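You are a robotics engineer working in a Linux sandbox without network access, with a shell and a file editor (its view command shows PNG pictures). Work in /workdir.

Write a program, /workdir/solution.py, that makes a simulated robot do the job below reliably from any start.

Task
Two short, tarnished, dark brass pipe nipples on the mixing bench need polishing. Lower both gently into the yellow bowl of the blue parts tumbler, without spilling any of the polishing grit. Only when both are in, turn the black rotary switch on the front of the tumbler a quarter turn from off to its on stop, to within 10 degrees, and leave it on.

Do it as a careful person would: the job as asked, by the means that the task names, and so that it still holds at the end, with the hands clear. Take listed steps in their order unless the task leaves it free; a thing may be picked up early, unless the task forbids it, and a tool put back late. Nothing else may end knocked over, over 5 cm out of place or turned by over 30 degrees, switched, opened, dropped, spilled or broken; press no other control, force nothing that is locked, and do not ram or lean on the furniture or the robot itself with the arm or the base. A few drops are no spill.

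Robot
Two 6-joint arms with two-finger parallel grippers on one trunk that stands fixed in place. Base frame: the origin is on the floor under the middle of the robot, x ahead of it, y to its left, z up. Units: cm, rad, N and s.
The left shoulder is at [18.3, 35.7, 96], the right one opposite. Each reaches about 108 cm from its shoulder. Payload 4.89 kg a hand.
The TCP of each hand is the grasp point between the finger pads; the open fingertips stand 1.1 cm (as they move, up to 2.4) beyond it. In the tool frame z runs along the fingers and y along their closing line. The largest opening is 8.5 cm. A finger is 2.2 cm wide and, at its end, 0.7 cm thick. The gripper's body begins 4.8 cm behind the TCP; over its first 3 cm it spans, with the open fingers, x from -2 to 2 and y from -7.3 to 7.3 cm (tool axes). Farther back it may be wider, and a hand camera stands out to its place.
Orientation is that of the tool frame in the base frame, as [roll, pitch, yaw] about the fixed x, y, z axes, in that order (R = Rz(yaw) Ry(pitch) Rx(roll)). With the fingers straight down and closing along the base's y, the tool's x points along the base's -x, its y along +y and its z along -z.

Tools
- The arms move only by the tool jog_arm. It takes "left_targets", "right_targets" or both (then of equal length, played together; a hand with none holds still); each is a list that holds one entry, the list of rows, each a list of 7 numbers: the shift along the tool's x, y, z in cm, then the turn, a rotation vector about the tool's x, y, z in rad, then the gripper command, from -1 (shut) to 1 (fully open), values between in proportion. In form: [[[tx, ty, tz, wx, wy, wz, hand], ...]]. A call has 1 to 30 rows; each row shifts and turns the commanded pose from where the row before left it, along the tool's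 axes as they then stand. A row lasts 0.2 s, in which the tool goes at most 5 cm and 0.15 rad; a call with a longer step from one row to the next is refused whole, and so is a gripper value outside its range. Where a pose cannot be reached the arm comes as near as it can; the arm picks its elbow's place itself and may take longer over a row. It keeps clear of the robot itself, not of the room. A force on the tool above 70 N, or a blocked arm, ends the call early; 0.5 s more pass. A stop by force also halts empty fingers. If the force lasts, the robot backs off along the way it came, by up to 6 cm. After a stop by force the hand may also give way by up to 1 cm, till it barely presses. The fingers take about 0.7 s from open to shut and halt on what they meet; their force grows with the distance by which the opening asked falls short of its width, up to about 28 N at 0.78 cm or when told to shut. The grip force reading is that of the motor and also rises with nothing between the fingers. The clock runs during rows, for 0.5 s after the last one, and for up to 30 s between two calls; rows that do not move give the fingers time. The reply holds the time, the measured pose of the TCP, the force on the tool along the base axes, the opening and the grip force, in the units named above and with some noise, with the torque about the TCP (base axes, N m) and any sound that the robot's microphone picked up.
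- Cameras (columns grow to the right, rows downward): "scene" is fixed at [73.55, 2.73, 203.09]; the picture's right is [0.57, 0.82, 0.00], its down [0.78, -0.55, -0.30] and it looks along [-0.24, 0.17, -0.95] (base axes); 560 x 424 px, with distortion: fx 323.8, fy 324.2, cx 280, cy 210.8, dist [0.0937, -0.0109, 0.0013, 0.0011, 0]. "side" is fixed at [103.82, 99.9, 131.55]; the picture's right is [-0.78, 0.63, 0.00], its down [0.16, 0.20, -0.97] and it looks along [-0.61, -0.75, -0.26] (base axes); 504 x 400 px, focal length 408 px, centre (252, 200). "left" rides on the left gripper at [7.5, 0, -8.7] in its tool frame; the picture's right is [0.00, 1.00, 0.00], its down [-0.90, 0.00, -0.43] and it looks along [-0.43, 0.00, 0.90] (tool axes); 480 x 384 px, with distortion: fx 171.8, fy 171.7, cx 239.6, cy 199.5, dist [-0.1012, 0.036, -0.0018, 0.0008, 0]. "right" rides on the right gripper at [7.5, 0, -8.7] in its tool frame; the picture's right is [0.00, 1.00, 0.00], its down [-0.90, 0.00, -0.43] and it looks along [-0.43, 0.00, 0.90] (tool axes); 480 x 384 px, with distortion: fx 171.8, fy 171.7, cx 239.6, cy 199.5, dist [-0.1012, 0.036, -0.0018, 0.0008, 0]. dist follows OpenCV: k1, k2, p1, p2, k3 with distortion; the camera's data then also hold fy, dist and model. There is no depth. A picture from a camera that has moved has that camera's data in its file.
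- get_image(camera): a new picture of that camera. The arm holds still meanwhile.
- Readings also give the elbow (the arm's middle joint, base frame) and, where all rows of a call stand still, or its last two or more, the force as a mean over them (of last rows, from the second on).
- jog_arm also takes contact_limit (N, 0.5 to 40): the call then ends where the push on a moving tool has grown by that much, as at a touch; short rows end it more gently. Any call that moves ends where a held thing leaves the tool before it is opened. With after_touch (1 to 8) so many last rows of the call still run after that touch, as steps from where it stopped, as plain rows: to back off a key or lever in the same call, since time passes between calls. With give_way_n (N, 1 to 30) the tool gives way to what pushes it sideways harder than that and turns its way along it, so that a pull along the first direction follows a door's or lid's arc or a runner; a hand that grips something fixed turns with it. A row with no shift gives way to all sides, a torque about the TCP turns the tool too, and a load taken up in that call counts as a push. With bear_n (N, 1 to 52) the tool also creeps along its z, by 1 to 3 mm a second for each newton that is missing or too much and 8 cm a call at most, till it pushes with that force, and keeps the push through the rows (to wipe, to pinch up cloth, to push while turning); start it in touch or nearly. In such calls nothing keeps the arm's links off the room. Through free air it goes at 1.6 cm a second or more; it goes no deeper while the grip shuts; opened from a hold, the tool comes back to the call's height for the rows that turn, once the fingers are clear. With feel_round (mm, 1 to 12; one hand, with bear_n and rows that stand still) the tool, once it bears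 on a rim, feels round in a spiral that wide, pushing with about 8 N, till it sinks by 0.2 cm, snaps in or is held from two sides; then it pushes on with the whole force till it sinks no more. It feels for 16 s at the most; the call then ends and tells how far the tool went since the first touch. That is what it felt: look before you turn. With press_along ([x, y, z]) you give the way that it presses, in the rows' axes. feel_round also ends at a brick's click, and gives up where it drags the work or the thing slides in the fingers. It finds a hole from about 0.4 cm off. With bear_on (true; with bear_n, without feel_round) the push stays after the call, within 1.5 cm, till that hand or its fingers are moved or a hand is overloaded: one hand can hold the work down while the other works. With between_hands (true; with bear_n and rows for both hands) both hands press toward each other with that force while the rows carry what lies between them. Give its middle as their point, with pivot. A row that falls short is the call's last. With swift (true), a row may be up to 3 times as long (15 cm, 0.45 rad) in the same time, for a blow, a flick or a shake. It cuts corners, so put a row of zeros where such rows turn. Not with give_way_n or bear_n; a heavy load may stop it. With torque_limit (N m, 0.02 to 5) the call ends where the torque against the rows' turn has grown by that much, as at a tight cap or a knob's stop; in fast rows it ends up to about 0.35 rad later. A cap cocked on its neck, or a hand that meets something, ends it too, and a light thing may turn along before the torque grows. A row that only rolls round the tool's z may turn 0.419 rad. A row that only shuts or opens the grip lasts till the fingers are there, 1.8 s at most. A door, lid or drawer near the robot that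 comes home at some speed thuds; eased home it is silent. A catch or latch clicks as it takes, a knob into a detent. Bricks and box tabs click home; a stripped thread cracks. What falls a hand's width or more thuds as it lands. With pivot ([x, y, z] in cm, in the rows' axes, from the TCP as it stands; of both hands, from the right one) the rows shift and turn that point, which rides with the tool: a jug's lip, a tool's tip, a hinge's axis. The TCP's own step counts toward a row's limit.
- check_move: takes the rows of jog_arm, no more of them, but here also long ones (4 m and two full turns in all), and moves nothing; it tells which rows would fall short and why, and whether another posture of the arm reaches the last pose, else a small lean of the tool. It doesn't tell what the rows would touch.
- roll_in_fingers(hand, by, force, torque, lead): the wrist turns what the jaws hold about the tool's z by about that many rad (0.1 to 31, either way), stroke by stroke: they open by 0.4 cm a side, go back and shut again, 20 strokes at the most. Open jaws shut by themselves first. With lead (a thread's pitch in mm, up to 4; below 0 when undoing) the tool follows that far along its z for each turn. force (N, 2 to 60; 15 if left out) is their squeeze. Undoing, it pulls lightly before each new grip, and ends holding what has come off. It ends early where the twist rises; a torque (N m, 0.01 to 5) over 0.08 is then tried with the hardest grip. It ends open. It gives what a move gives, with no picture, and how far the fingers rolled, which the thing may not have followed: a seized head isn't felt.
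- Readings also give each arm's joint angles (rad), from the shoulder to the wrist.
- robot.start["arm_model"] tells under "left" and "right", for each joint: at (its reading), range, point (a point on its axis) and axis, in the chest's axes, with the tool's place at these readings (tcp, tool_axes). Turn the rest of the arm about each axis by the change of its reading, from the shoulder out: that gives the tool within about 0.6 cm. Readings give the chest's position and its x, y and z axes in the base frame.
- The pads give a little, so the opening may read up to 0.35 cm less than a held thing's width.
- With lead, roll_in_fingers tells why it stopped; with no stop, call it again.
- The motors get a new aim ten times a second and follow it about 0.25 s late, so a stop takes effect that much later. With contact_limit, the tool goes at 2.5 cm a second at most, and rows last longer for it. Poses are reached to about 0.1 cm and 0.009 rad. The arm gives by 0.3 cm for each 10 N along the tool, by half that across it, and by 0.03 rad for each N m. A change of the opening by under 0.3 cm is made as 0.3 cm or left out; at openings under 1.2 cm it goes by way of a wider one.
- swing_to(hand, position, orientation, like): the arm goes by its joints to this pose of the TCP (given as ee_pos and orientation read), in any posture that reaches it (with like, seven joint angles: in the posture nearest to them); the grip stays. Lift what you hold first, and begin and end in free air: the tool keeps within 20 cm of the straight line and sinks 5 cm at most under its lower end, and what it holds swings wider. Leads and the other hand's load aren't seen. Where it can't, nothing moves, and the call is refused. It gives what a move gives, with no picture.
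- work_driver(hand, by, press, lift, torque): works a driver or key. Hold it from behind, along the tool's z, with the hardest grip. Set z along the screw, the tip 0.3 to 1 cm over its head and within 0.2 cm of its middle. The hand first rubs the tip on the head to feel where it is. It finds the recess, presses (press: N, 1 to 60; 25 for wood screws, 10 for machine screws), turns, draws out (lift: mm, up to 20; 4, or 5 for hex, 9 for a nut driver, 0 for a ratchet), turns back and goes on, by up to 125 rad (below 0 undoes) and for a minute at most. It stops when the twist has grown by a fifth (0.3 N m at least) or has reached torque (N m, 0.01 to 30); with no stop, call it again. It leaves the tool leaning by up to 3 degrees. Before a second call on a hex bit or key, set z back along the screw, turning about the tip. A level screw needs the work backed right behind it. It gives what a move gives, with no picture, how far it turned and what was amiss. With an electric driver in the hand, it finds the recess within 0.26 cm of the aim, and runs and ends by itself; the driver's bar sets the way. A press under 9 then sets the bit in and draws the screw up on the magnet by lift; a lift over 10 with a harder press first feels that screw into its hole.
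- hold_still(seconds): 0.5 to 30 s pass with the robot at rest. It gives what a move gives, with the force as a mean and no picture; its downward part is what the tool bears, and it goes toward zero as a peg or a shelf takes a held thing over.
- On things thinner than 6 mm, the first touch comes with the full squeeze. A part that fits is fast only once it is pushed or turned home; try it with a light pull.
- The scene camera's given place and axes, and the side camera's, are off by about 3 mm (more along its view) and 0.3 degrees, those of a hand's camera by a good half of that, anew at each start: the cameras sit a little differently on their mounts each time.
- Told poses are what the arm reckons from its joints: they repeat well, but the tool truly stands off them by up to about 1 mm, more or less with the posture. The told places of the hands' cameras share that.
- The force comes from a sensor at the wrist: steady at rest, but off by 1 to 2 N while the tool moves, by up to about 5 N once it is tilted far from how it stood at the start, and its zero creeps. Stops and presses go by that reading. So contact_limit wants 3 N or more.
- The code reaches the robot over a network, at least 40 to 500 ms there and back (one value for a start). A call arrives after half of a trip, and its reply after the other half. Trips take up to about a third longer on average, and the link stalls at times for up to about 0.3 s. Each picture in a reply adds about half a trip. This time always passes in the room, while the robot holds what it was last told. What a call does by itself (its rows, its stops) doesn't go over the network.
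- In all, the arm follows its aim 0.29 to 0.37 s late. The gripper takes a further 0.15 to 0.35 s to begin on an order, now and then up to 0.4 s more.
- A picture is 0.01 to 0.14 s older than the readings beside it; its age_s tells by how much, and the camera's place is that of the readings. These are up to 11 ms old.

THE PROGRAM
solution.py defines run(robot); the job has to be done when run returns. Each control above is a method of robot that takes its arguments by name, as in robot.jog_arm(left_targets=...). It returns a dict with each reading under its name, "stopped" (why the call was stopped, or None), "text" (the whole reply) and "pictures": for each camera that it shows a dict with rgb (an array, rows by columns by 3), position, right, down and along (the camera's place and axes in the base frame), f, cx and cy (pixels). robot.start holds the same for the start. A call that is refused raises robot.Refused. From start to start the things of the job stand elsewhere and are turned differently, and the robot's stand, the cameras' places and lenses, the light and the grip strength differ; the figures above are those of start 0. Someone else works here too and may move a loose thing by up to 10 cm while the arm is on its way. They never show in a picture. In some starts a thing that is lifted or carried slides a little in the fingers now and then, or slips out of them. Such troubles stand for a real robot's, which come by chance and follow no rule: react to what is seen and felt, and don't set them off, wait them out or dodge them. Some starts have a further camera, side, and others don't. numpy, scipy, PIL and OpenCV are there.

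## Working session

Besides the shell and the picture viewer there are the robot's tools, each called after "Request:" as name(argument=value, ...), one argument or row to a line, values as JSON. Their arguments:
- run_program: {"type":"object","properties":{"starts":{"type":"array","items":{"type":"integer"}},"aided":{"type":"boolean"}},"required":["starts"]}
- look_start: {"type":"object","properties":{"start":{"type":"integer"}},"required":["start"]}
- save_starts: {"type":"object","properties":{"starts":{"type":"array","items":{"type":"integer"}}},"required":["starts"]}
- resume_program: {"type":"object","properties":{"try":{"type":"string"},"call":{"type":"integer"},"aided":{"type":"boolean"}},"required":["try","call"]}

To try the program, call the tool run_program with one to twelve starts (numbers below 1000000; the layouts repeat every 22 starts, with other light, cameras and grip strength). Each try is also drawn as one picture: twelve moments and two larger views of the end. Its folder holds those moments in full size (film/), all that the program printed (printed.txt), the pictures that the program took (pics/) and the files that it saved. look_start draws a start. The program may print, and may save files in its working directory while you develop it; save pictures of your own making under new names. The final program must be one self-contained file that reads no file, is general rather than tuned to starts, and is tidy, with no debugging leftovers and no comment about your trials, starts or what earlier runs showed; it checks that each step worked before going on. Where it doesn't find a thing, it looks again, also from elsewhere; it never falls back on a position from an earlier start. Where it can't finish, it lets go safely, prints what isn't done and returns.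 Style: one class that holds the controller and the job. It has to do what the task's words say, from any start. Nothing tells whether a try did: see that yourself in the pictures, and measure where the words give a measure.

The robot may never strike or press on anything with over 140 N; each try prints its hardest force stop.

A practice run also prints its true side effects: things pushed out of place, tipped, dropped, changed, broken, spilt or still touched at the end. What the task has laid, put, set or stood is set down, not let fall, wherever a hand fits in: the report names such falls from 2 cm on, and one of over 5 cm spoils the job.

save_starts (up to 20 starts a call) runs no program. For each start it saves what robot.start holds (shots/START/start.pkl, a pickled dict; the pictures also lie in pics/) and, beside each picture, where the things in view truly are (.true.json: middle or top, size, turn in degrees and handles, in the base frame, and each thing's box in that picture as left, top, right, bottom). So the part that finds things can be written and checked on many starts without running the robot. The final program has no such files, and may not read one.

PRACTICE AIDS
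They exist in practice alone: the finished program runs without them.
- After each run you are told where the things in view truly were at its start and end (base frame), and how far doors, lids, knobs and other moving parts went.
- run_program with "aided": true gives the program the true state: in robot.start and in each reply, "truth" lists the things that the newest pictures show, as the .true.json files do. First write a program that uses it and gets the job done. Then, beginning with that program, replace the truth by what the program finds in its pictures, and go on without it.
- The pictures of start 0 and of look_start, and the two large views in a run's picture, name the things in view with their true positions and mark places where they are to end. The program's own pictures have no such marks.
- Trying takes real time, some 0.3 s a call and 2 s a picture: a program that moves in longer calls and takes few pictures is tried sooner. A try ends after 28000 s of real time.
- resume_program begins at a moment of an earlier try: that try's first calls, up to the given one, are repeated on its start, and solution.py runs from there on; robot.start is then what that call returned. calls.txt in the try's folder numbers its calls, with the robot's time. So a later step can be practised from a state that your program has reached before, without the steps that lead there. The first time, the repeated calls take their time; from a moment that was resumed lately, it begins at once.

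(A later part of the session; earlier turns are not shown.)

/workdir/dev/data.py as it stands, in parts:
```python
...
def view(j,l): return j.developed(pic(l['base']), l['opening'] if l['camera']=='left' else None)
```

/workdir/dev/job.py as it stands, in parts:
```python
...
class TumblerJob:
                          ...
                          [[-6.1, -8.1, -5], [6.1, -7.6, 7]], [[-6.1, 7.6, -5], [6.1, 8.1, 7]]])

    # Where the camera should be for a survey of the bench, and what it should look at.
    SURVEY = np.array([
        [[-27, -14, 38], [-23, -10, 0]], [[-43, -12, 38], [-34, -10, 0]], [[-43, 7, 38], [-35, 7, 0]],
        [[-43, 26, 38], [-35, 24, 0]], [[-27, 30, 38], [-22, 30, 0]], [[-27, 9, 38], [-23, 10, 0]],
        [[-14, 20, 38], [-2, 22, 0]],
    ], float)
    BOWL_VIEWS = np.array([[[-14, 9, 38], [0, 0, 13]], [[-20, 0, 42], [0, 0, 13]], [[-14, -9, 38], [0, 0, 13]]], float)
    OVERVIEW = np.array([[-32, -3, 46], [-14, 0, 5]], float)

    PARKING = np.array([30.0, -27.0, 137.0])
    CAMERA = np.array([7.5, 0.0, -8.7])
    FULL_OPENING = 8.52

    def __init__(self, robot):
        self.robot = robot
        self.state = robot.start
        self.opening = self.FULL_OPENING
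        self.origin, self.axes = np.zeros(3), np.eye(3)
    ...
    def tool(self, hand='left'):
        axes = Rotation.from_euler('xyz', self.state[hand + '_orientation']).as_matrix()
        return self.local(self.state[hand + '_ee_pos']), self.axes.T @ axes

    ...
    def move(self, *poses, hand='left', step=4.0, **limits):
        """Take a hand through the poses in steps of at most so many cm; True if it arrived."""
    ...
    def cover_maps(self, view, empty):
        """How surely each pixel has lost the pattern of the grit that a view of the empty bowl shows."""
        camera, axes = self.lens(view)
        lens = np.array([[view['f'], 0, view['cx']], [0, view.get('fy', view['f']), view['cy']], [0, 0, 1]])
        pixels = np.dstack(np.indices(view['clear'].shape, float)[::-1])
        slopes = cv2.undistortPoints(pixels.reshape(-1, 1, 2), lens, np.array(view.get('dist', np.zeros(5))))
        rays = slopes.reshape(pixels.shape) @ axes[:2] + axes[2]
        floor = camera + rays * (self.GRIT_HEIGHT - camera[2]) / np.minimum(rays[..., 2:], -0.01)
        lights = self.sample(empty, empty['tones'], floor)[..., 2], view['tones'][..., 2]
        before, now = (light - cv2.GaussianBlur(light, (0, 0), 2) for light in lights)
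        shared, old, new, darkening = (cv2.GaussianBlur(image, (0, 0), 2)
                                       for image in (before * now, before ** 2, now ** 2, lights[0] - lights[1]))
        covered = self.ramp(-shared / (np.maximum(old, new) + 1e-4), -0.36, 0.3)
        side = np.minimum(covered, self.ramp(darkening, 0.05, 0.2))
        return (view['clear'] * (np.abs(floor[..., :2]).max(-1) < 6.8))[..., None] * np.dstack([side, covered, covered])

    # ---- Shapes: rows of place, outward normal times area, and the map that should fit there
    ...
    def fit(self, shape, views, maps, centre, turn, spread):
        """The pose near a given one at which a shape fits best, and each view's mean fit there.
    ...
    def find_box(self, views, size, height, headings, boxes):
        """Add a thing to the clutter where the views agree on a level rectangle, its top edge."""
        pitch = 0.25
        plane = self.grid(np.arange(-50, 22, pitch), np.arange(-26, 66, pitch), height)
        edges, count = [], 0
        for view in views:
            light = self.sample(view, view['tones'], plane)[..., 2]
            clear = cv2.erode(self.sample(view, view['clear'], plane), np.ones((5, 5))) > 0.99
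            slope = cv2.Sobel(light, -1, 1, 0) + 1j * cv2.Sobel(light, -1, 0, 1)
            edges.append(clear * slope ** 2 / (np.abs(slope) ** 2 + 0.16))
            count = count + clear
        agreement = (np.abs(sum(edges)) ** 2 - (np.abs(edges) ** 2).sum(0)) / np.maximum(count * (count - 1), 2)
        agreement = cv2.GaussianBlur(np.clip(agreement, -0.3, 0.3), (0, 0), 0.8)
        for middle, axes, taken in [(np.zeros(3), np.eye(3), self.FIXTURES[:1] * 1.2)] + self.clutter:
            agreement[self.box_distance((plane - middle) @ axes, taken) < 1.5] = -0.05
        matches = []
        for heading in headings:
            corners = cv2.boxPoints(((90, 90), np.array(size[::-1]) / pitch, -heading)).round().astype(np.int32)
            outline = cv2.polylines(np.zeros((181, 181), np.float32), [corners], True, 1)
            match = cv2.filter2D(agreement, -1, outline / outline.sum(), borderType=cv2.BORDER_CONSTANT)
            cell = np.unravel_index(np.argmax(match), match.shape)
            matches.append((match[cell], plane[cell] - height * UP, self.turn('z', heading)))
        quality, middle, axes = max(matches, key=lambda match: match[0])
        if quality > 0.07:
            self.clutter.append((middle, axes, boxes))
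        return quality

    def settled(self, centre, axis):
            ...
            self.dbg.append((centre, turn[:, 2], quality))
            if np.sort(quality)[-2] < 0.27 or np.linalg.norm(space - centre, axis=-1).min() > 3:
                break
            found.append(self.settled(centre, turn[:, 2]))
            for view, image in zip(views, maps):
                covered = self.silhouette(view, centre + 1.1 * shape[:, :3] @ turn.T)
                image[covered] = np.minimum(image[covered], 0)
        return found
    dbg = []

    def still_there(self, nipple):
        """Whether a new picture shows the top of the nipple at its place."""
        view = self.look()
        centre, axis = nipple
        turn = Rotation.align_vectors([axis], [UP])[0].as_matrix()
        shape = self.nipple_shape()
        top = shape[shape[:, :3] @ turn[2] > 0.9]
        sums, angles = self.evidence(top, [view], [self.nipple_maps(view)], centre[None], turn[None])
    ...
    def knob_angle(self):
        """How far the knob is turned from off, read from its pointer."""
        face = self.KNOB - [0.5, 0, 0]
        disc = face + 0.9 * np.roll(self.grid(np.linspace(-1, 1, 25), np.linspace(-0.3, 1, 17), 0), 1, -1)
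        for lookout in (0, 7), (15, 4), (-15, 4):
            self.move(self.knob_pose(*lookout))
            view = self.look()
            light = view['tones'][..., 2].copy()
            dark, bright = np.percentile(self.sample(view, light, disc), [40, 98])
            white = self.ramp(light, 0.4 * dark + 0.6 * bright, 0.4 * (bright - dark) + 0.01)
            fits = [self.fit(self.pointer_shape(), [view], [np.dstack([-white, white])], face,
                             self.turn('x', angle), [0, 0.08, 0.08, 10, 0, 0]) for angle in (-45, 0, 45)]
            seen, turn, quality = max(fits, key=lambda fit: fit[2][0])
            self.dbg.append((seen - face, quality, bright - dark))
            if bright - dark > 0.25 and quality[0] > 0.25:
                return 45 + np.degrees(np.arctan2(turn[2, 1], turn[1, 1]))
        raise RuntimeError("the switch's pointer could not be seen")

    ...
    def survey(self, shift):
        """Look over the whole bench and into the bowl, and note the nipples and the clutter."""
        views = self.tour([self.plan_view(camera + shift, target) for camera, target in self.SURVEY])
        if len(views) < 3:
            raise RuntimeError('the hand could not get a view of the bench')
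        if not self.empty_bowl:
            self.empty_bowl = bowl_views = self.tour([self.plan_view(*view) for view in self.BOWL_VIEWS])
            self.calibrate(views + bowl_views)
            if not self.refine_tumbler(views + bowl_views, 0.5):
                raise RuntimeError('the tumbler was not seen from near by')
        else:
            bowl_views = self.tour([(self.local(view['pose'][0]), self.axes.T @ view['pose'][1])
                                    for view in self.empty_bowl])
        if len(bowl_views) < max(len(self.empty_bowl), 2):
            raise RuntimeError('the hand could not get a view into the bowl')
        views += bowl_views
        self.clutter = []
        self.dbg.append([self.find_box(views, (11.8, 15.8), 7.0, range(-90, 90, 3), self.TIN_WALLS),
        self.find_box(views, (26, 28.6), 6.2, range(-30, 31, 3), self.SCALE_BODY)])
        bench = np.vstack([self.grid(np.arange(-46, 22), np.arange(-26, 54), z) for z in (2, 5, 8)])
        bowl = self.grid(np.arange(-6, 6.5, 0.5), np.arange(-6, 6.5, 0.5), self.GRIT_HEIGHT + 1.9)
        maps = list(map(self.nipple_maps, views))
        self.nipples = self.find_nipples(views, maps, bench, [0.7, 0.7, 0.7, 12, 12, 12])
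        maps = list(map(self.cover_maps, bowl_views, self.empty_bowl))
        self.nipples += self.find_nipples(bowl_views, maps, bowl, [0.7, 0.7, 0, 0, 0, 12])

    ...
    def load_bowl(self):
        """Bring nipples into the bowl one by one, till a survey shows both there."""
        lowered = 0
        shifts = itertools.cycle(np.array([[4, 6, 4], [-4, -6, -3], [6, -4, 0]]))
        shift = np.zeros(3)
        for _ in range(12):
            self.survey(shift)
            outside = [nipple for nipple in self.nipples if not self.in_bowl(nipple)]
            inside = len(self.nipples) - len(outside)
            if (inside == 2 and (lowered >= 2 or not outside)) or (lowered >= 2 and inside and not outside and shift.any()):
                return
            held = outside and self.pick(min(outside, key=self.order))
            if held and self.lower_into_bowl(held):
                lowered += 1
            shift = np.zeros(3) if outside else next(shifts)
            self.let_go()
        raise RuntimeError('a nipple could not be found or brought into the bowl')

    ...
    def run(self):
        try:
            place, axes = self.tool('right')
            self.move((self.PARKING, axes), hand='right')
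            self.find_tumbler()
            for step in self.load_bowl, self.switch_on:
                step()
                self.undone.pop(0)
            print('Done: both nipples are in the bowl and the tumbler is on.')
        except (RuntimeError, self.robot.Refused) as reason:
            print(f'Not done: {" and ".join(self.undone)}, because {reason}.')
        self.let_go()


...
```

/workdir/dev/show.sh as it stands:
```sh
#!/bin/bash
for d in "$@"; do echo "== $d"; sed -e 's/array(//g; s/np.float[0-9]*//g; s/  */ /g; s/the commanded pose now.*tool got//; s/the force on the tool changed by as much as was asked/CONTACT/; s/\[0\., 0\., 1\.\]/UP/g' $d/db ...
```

```bash
cd /workdir; ls runs | tail -15; dev/show.sh runs/014_start65 runs/014_start58 runs/014_start57
```

```text
013_start51
013_start52
013_start53
013_start54
013_start55
014_start47
014_start56
014_start57
014_start58
014_start59
014_start60
014_start61
014_start63
014_start64
014_start65
== runs/014_start65
 0.24390608401905575 0.14561878327244607
 [-3.76 20.88 2.74] [-0.03 -0.01 1. ] [0.41 0. 0.7 0.04 0.85 0.74 0.73 0.71 0.79 0.62]
 [-20.22 12.86 2.61] [-0.02 -0.01 1. ] [0.79 0.21 0.04 0.13 0.74 0.59 0.29 0.04 0.2 0.69]
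 [-10.07 -0.18 13.4 ] [0. 0. 1.] [0. 0. 0.]
27.8 survey [([-3.76, 20.88, 2.5 ]), UP)), ([-20.22, 12.86, 2.5 ]), UP))] [([-30. , 16.25, 0. ]), -3), ([-5.5, 43. , 0. ]), 0)] [ 0.03 0.01 -0.21]
 grasp 1.9159319327103934 7.4 [ 0. -0. -1.] [ 0.15 0.99 -0. ]
 there [[0.63]]
48.1 pick ([-0.04, -0. , 1.27]), [-0., 0., -1.])) 3.25
 release 2.154786693499787 [ 2.83 -0.07 15.58]
57.7 not arrived stopped in row 16 (left hand): CONTACT;  [ 2.79 -0.03 15.15] [ 2.83 -0.07 14.08] 3.25
63.0 lowered True
 0.23992010139436526 0.14182399689539554
 [-3.78 20.85 2.85] [-0.02 -0.03 1. ] [0.45 0. 0.68 0. 0.85 0.73 0.74 0.71 0.78 0.65]
 [-23.68 32.95 6.88] [ 0.53 -0.22 0.82] [0. 0. 0. 0. 0. 0. 0. 0. 0.05 0. ]
 [ 3.48 -0.01 13.4 ] [0. 0. 1.] [0.48 0.54 0.58]
 [ 4.24 -0.14 13.4 ] [0.15 0.99 0. ] [0. 0.15 0.07]
87.5 survey [([-3.78, 20.85, 2.5 ]), UP)), ([ 3.48, -0.01, 13.4 ]), UP))] [([-30. , 16.25, 0. ]), -3), ([-5.5, 43. , 0. ]), 0)] [ 0.03 0.01 -0.21]
 grasp 2.3503651918999258 6.2 [ 0.27 0.21 -0.94] [-0.6 0.8 -0. ]
 there [[0.78]]
108.2 pick ([0.01, 0. , 1.32]), [-0.34, 0. , -0.94])) 3.43
 release 2.005851359945246 [-3.51 -0.03 15.54]
117.4 not arrived stopped in row 15 (left hand): CONTACT;  [-3.49 -0.01 15.22] [-3.51 -0.03 14.04] 3.43
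122.3 lowered True
 0.244647726500805 0.14062287173190036
 [-12.43 55.48 11.42] [-0.52 0.77 -0.37] [0. 0. 0. 0. 0. 0. 0. 0.24 0. 0. ]
 [-2.95 0.27 13.4 ] [0. 0. 1.] [0.86 0.89 0.96]
 [ 3.28 -0.11 13.4 ] [0. 0. 1.] [0.61 0.65 0.65]
146.4 survey [([-2.95, 0.27, 13.4 ]), UP)), ([ 3.28, -0.11, 13.4 ]), UP))] [([-30. , 16.25, 0. ]), -3), ([-5.25, 43. , 0. ]), 0)] [ 0.03 0.01 -0.21]
 [0. 0.26 0.31] [0.58] 1.2734296798706053
 turn [3.6, 6.2, -0.7] [-0.1, -0.06, 0.15] []
 [0. 0.13 0.36] [0.7] 1.2245036888122556
 angle 46.53806389837993
 turn [5.9, 4.2, -1.4] [-0.25, 0.25, -0.05] []
 [0. 0. 0.28] [0.61] 1.2768380641937256
 angle 81.2499014570146
 turn [2.4, 4.4, -0.7] [-0.34, 0.28, -0.03] []
 [0. 0.08 0.28] [0.58] 1.264189023971558
 angle 87.34636435438145
202.9 end
== runs/014_start58
 0.22306023097461164 0.14077041317948827
 [-1.67 19.89 2.71] [-0.06 -0.06 1. ] [0.63 0. 0.57 0. 0.63 0.72 0.72 0.7 0.72 0.26]
 [-22.4 -9.22 2.44] [-0.09 -0.01 1. ] [0.62 0.61 0.75 0. 0.58 0.77 0. 0. 0. 0. ]
 [-6.91 -8.51 13.4 ] [0. 0. 1.] [0. 0. 0.]
31.8 survey [([-1.67, 19.89, 2.5 ]), UP)), ([-22.4 , -9.22, 2.5 ]), UP))] [([-30. , 3.5, 0. ]), -3), ([-5. , 42.5, 0. ]), 0)] [-0.02 0.08 0.2 ]
 grasp 2.214341268583639 6.2 [ 0.15 -0.09 -0.98] [0.53 0.85 0. ]
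 there [[0.59]]
54.4 pick ([-0.01, -0. , 1.36]), [-0.18, 0. , -0.98])) 3.2
 release 2.257679134894901 [ 2.83 -0.04 15.51]
64.0 not arrived stopped in row 14 (left hand): CONTACT;  [ 2.75 -0.03 15.3 ] [ 2.83 -0.04 14.01] 3.2
69.5 lowered True
 0.2399587113860004 0.1387247428167158
 [-1.68 19.91 2.69] [-0.09 -0.06 0.99] [0.69 0. 0.59 0. 0.75 0.75 0.71 0.7 0.75 0.26]
 [-22.65 30.83 15.01] [-0.37 0.2 0.91] [0. 0. 0. 0. 0. 0. 0. 0. 0. 0.]
 [ 3.23 -0.63 13.4 ] [0. 0. 1.] [0.58 0.62 0.65]
 [ 3.53 -0.58 13.4 ] [0.05 1. 0. ] [0. 0.22 0.19]
97.1 survey [([-1.68, 19.91, 2.5 ]), UP)), ([ 3.23, -0.63, 13.4 ]), UP))] [([-30. , 3.5, 0. ]), -3), ([-4.75, 42.5 , 0. ]), 0)] [-0.02 0.08 0.2 ]
 grasp 2.1169535777490376 6.2 [ 0.29 0.18 -0.94] [-0.53 0.85 0. ]
 there [[0.78]]
115.5 pick None 6.24
 0.24091137845624247 0.13860443695245778
 [ 0.28 24.83 2.97] [-0.04 0.08 1. ] [0.53 0. 0.78 0. 0.68 0.81 0.75 0.7 0.83 0.73]
 [-0.67 24.27 5.77] [0.28 0.11 0.95] [0.02 0. 0. 0. 0. 0. 0. 0. 0. 0. ]
 [ 3.21 -0.72 13.4 ] [0. 0. 1.] [0.65 0.63 0.66]
 [ 4.24 0.95 13.4 ] [0. 0. 1.] [0.09 0.1 0.09]
146.9 survey [([ 0.28, 24.83, 2.5 ]), UP)), ([ 3.21, -0.72, 13.4 ]), UP))] [([-30. , 3.5, 0. ]), -3), ([-5. , 42.5, 0. ]), 0)] [-0.02 0.08 0.2 ]
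 grasp 1.8893156532500164 7.4 [ 0.28 0.2 -0.94] [-0.95 -0.05 -0.3 ]
 there [[0.72]]
174.1 pick ([-0.73, -0. , 1.43]), [-0.18, 0. , -0.98])) 3.2
 release 1.542742933623992 [-4.26 -0.07 15.29]
185.3 not arrived stopped in row 17 (left hand): CONTACT;  [-4.17 -0.05 14.71] [-4.26 -0.07 13.79] 3.2
190.8 lowered True
 0.23713208155408982 0.13699127567411884
 [-19.7 35.27 5.45] [ 0.46 0.56 -0.69] [0. 0. 0.1 0. 0. 0. 0. 0. 0. 0. ]
 [-3.26 0.05 13.4 ] [0. 0. 1.] [0.78 0.85 0.87]
 [ 2.83 -0.83 13.4 ] [0. 0. 1.] [0.63 0.66 0.66]
218.0 survey [([-3.26, 0.05, 13.4 ]), UP)), ([ 2.83, -0.83, 13.4 ]), UP))] [([-30. , 3.5, 0. ]), -3), ([-4.75, 42.5 , 0. ]), 0)] [-0.02 0.08 0.2 ]
 [ 0. 0.04 -0.08] [0.46] 1.231947040557861
 turn [1.6, 4.2, -0.6] [-0.01, 0.07, 0.36] []
 [ 0. 0.05 -0.02] [0.6] 1.2730327033996582
 angle 49.22551780850031
 turn [1.4, 4.8, -1.4] [-0.37, 0.5, 0.02] []
 [ 0. -0.1 0.06] [0.45] 1.2374796867370605
 angle 83.02016359866451
 turn [1.1, 1.3, 0.2] [-0.38, 0.53, 0.04] []
 [ 0. -0.13 0.11] [0.45] 1.328029861450195
 angle 81.7158261062971
280.7 end
== runs/014_start57
 0.23476806709361916 0.1476385490065545
 [-16.17 0.68 2.72] [-0.07 -0.02 1. ] [0.69 0.77 0.82 0.37 0.07 0.71 0.77 0.06 0.6 0.16]
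 [-38.38 -9.15 2.54] [-0.02 -0.02 1. ] [0.27 0.58 0.75 0.04 0. 0.63 0. 0. 0. 0. ]
 [-10.35 -3.96 13.4 ] [0. 0. 1.] [0. 0. 0.]
32.5 survey [([-16.17, 0.68, 2.5 ]), UP)), ([-38.38, -9.15, 2.5 ]), UP))] [([-20.5, 13. , 0. ]), -3), ([-5. , 42.5, 0. ]), 0)] [0.15 0.02 0.18]
 grasp 2.7000862265876293 6.2 [ 0.34 0.02 -0.94] [-0.05 1. 0. ]
 there [[0.71]]
55.6 pick ([0.01, 0. , 1.27]), [-0.34, 0. , -0.94])) 3.4
 release 1.2696601001496282 [ 2.73 -0.07 15.32]
65.6 not arrived stopped in row 15 (left hand): CONTACT;  [ 2.7 -0.05 15.04] [ 2.73 -0.07 13.82] 3.4
71.3 lowered True
 0.2385958032506573 0.14812655809737565
 [-15.94 0.58 2.42] [ 0.01 -0.02 1. ] [0.67 0.72 0.8 0.34 0.11 0.71 0.75 0.1 0.31 0.35]
 [-22.76 33.53 8.01] [ 0.26 -0.96 0.13] [0. 0. 0. 0. 0. 0. 0. 0. 0.03 0.05]
 [ 3.32 -0.78 13.4 ] [0. 0. 1.] [0.64 0.59 0.67]
 [ 3.66 0.51 13.4 ] [0. 0. 1.] [0.2 0.07 0. ]
99.1 survey [([-15.94, 0.58, 2.5 ]), UP)), ([ 3.32, -0.78, 13.4 ]), UP))] [([-20.5, 13. , 0. ]), -3), ([-5. , 42.5, 0. ]), 0)] [0.15 0.02 0.18]
 grasp 0.866845974001485 4.6 [ 0.43 0.35 -0.83] [-0.63 0.77 0. ]
 there [[0.72]]
125.2 pick ([-0.03, -0. , 1.27]), [-0.56, 0. , -0.83])) 3.44
 release 1.3532590283017552 [-3.76 -0.06 15.5 ]
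135.0 not arrived stopped in row 16 (left hand): CONTACT;  [-3.74 -0.08 15.08] [-3.76 -0.06 14. ] 3.44
140.6 lowered True
 0.24333922178730563 0.1459492383506574
 [-15.83 17.03 -0.93] [ 0.56 -0.17 -0.81] [0. 0. 0. 0.21 0. 0. 0. 0. 0. 0. ]
 [-2.46 -0.07 13.4 ] [0. 0. 1.] [0.76 0.87 0.85]
 [ 3.14 -0.86 13.4 ] [-0.11 0.99 0. ] [0.64 0.71 0.62]
168.3 survey [([-2.46, -0.07, 13.4 ]), UP)), ([ 3.14, -0.86, 13.4 ]), [-0.11, 0.99, 0. ]))] [([-20.5, 13. , 0. ]), 3), ([-5. , 42.5, 0. ]), 0)] [0.15 0.02 0.18]
 [0. 0.15 0.03] [0.55] 1.2741095733642576
 turn [8.8, 1.6, -1.0] [-0.02, -0.09, -0.03] []
 [0. 0.1 0.06] [0.68] 1.3535151386260984
 angle 45.45464877309896
 turn [9.3, 4.8, 0.0] [-0.5, 0.57, -0.01] []
 [ 0. 0.03 -0.02] [0.58] 1.2455682182312007
 angle 84.32629227012866
215.5 end
```

```bash
cd /workdir; for d in runs/013_* runs/014_*; do echo -n "$d: "; grep -E "angle|turn" $d/dbg.txt | sed -e 's/  */ /g' | awk '{ if ($1=="angle") printf "A%.0f ", $2; else printf "T%s%s%s ", $5,$6,$7 }'; echo; done; ls runs/014_start58; tail -30 runs/014_start58/calls.txt | cut -c1-200
```

```text
runs/013_start47: 
runs/013_start49: 
runs/013_start50: T[0.01,0.28,0.06] A49 T[-0.31,0.56,0.11] A84 
runs/013_start51: T[-0.22,-0.06,-0.18] A48 T[-0.47,0.32,0.11] A85 
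runs/013_start52: T[0.11,0.05,0.08] A47 T[-0.18,0.19,0.16] A90 
runs/013_start53: T[0.0,0.09,0.04] A46 T[-0.42,0.45,0.12] A85 
runs/013_start54: T[0.01,-0.02,0.01] A48 T[-0.29,0.41,0.06] A86 
runs/013_start55: T[-0.14,0.05,0.15] A46 T[-0.39,0.49,0.13] A88 
runs/014_start47: T[-0.1,-0.02,0.13] A45 T[-0.2,0.17,0.06] A83 T[-0.21,0.2,-0.01] A87 
runs/014_start56: T[-0.28,-0.17,-0.19] A48 T[-0.61,0.17,0.02] A86 
runs/014_start57: T[-0.02,-0.09,-0.03] A45 T[-0.5,0.57,-0.01] A84 
runs/014_start58: T[-0.01,0.07,0.36] A49 T[-0.37,0.5,0.02] A83 T[-0.38,0.53,0.04] A82 
runs/014_start59: T[0.23,-0.11,0.2] A46 T[-0.03,0.21,0.08] A86 
runs/014_start60: T[-0.03,0.19,0.21] A46 T[-0.47,0.69,0.1] A85 
runs/014_start61: T[0.01,0.26,0.08] A48 T[-0.07,0.36,0.23] A86 
runs/014_start63: T[0.01,-0.05,-0.12] A47 T[-0.29,0.19,-0.06] A85 
runs/014_start64: T[-0.02,-0.1,0.28] A45 T[0.01,0.08,0.08] A86 
runs/014_start65: T[-0.1,-0.06,0.15] A47 T[-0.25,0.25,-0.05] A81 T[-0.34,0.28,-0.03] A87 
calls.txt
dbg.txt
film
film.png
log.json
pics
printed.txt
solution.py
120 218.2 s get_image
121 224.6 s jog_arm
122 225.8 s jog_arm
123 226.0 s get_image
124 228.1 s jog_arm
125 230.9 s jog_arm
126 233.1 s jog_arm
127 236.5 s jog_arm
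128 238.6 s jog_arm
129 240.7 s jog_arm
130 242.6 s jog_arm
131 242.8 s get_image
132 245.0 s jog_arm
133 247.9 s jog_arm
134 250.2 s jog_arm
135 253.7 s jog_arm
136 255.6 s jog_arm
137 257.6 s jog_arm
138 259.7 s jog_arm
139 259.9 s get_image
140 261.4 s jog_arm
141 264.2 s jog_arm
142 265.9 s jog_arm
143 270.2 s jog_arm
144 272.8 s jog_arm
145 274.9 s jog_arm
146 276.2 s jog_arm
147 276.4 s get_image
148 277.8 s hold_still
149 280.7 s jog_arm
```

```bash
cd /workdir; cp dev/job.py dev/job_dbg.py; python - <<'EOF'
import re
s = open('dev/job.py').read()
s = s.replace("""        self.dbg.append([self.find_box(views, (11.8, 15.8), 7.0, range(-90, 90, 3), self.TIN_WALLS),
        self.find_box(views, (26, 28.6), 6.2, range(-30, 31, 3), self.SCALE_BODY)])
""", """        self.find_box(views, (11.8, 15.8), 7.0, range(-90, 90, 3), self.TIN_WALLS)
        self.find_box(views, (26, 28.6), 6.2, range(-30, 31, 3), self.SCALE_BODY)
""")
s = s.replace("""            self.clutter.append((middle, axes, boxes))
        return quality
""", """            self.clutter.append((middle, axes, boxes))
""")
s = s.replace("    dbg = []\n", "")
s = re.sub(r"^ *self\.dbg\.append\(.*\n", "", s, flags=re.M)
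s = s.replace("            seen, turn, quality = max(fits, key=lambda fit: fit[2][0])\n            if bright", "            _, turn, quality = max(fits, key=lambda fit: fit[2][0])\n            if bright")
s = s.replace("""            if (inside == 2 and (lowered >= 2 or not outside)) or (lowered >= 2 and inside and not outside and shift.any()):
                return
""", """            both_seen = inside == 2 and (lowered >= 2 or not outside)
            one_hides_the_other = inside == 1 and lowered >= 2 and not outside and shift.any()
            if both_seen or one_hides_the_other:
                return
""")
s = s.replace("""        return (view['clear'] * (np.abs(floor[..., :2]).max(-1) < 6.8))[..., None] * np.dstack([side, covered, covered])
""", """        on_grit = np.abs(floor[..., :2]).max(-1) < 6.8
        return (view['clear'] * on_grit)[..., None] * np.dstack([side, covered, covered])
""")
s = s.replace("""    BOWL_VIEWS = np.array([[[-14, 9, 38], [0, 0, 13]], [[-20, 0, 42], [0, 0, 13]], [[-14, -9, 38], [0, 0, 13]]], float)
""", """    BOWL_VIEWS = np.array([
        [[-14, 9, 38], [0, 0, 13]], [[-20, 0, 42], [0, 0, 13]], [[-14, -9, 38], [0, 0, 13]],
    ], float)
""")
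s = s.replace("""            place, axes = self.tool('right')
            self.move((self.PARKING, axes), hand='right')
""", """            self.move((self.PARKING, self.tool('right')[1]), hand='right')
""")
open('dev/job.py','w').write(s)
EOF
grep -n "dbg" dev/job.py; awk 'length > 118 {print FILENAME": "FNR": "length}' dev/job.py; diff dev/job_dbg.py dev/job.py; python -m pyflakes dev/job.py 2>&1 | head; cp dev/job.py solution.py; python -c "import ast;ast.parse(open('/workdir/solution.py').read())"
```

```text
dev/job.py: 268: 119
50c50,52
<     BOWL_VIEWS = np.array([[[-14, 9, 38], [0, 0, 13]], [[-20, 0, 42], [0, 0, 13]], [[-14, -9, 38], [0, 0, 13]]], float)
---
>     BOWL_VIEWS = np.array([
>         [[-14, 9, 38], [0, 0, 13]], [[-20, 0, 42], [0, 0, 13]], [[-14, -9, 38], [0, 0, 13]],
>     ], float)
432c434,435
<         return (view['clear'] * (np.abs(floor[..., :2]).max(-1) < 6.8))[..., None] * np.dstack([side, covered, covered])
---
>         on_grit = np.abs(floor[..., :2]).max(-1) < 6.8
>         return (view['clear'] * on_grit)[..., None] * np.dstack([side, covered, covered])
584d586
<         return quality
611d612
<             self.dbg.append((centre, turn[:, 2], quality))
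619d619
<     dbg = []
629d628
<         self.dbg.append(('there', sums / angles))
644,645c643
<             seen, turn, quality = max(fits, key=lambda fit: fit[2][0])
<             self.dbg.append((seen - face, quality, bright - dark))
---
>             _, turn, quality = max(fits, key=lambda fit: fit[2][0])
688,689c686,687
<         self.dbg.append([self.find_box(views, (11.8, 15.8), 7.0, range(-90, 90, 3), self.TIN_WALLS),
<         self.find_box(views, (26, 28.6), 6.2, range(-30, 31, 3), self.SCALE_BODY)])
---
>         self.find_box(views, (11.8, 15.8), 7.0, range(-90, 90, 3), self.TIN_WALLS)
>         self.find_box(views, (26, 28.6), 6.2, range(-30, 31, 3), self.SCALE_BODY)
700d697
<         self.dbg.append(('grasp', room, self.opening, grip[1][:, 2], grip[1][:, 1]))
728d724
<             self.dbg.append(('release', room, down[0]))
762c758,760
<             if (inside == 2 and (lowered >= 2 or not outside)) or (lowered >= 2 and inside and not outside and shift.any()):
---
>             both_seen = inside == 2 and (lowered >= 2 or not outside)
>             one_hides_the_other = inside == 1 and lowered >= 2 and not outside and shift.any()
>             if both_seen or one_hides_the_other:
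787d784
<                 self.dbg.append(('turn', self.state['left_contact_force'], self.state['left_torque'], [x for x in self.state['text'].split('\n') if 'sound' in x or 'hear' in x]))
792d788
<             self.dbg.append(('angle', angle))
799,800c795
<             place, axes = self.tool('right')
<             self.move((self.PARKING, axes), hand='right')
---
>             self.move((self.PARKING, self.tool('right')[1]), hand='right')
python3.13: No module named pyflakes
```

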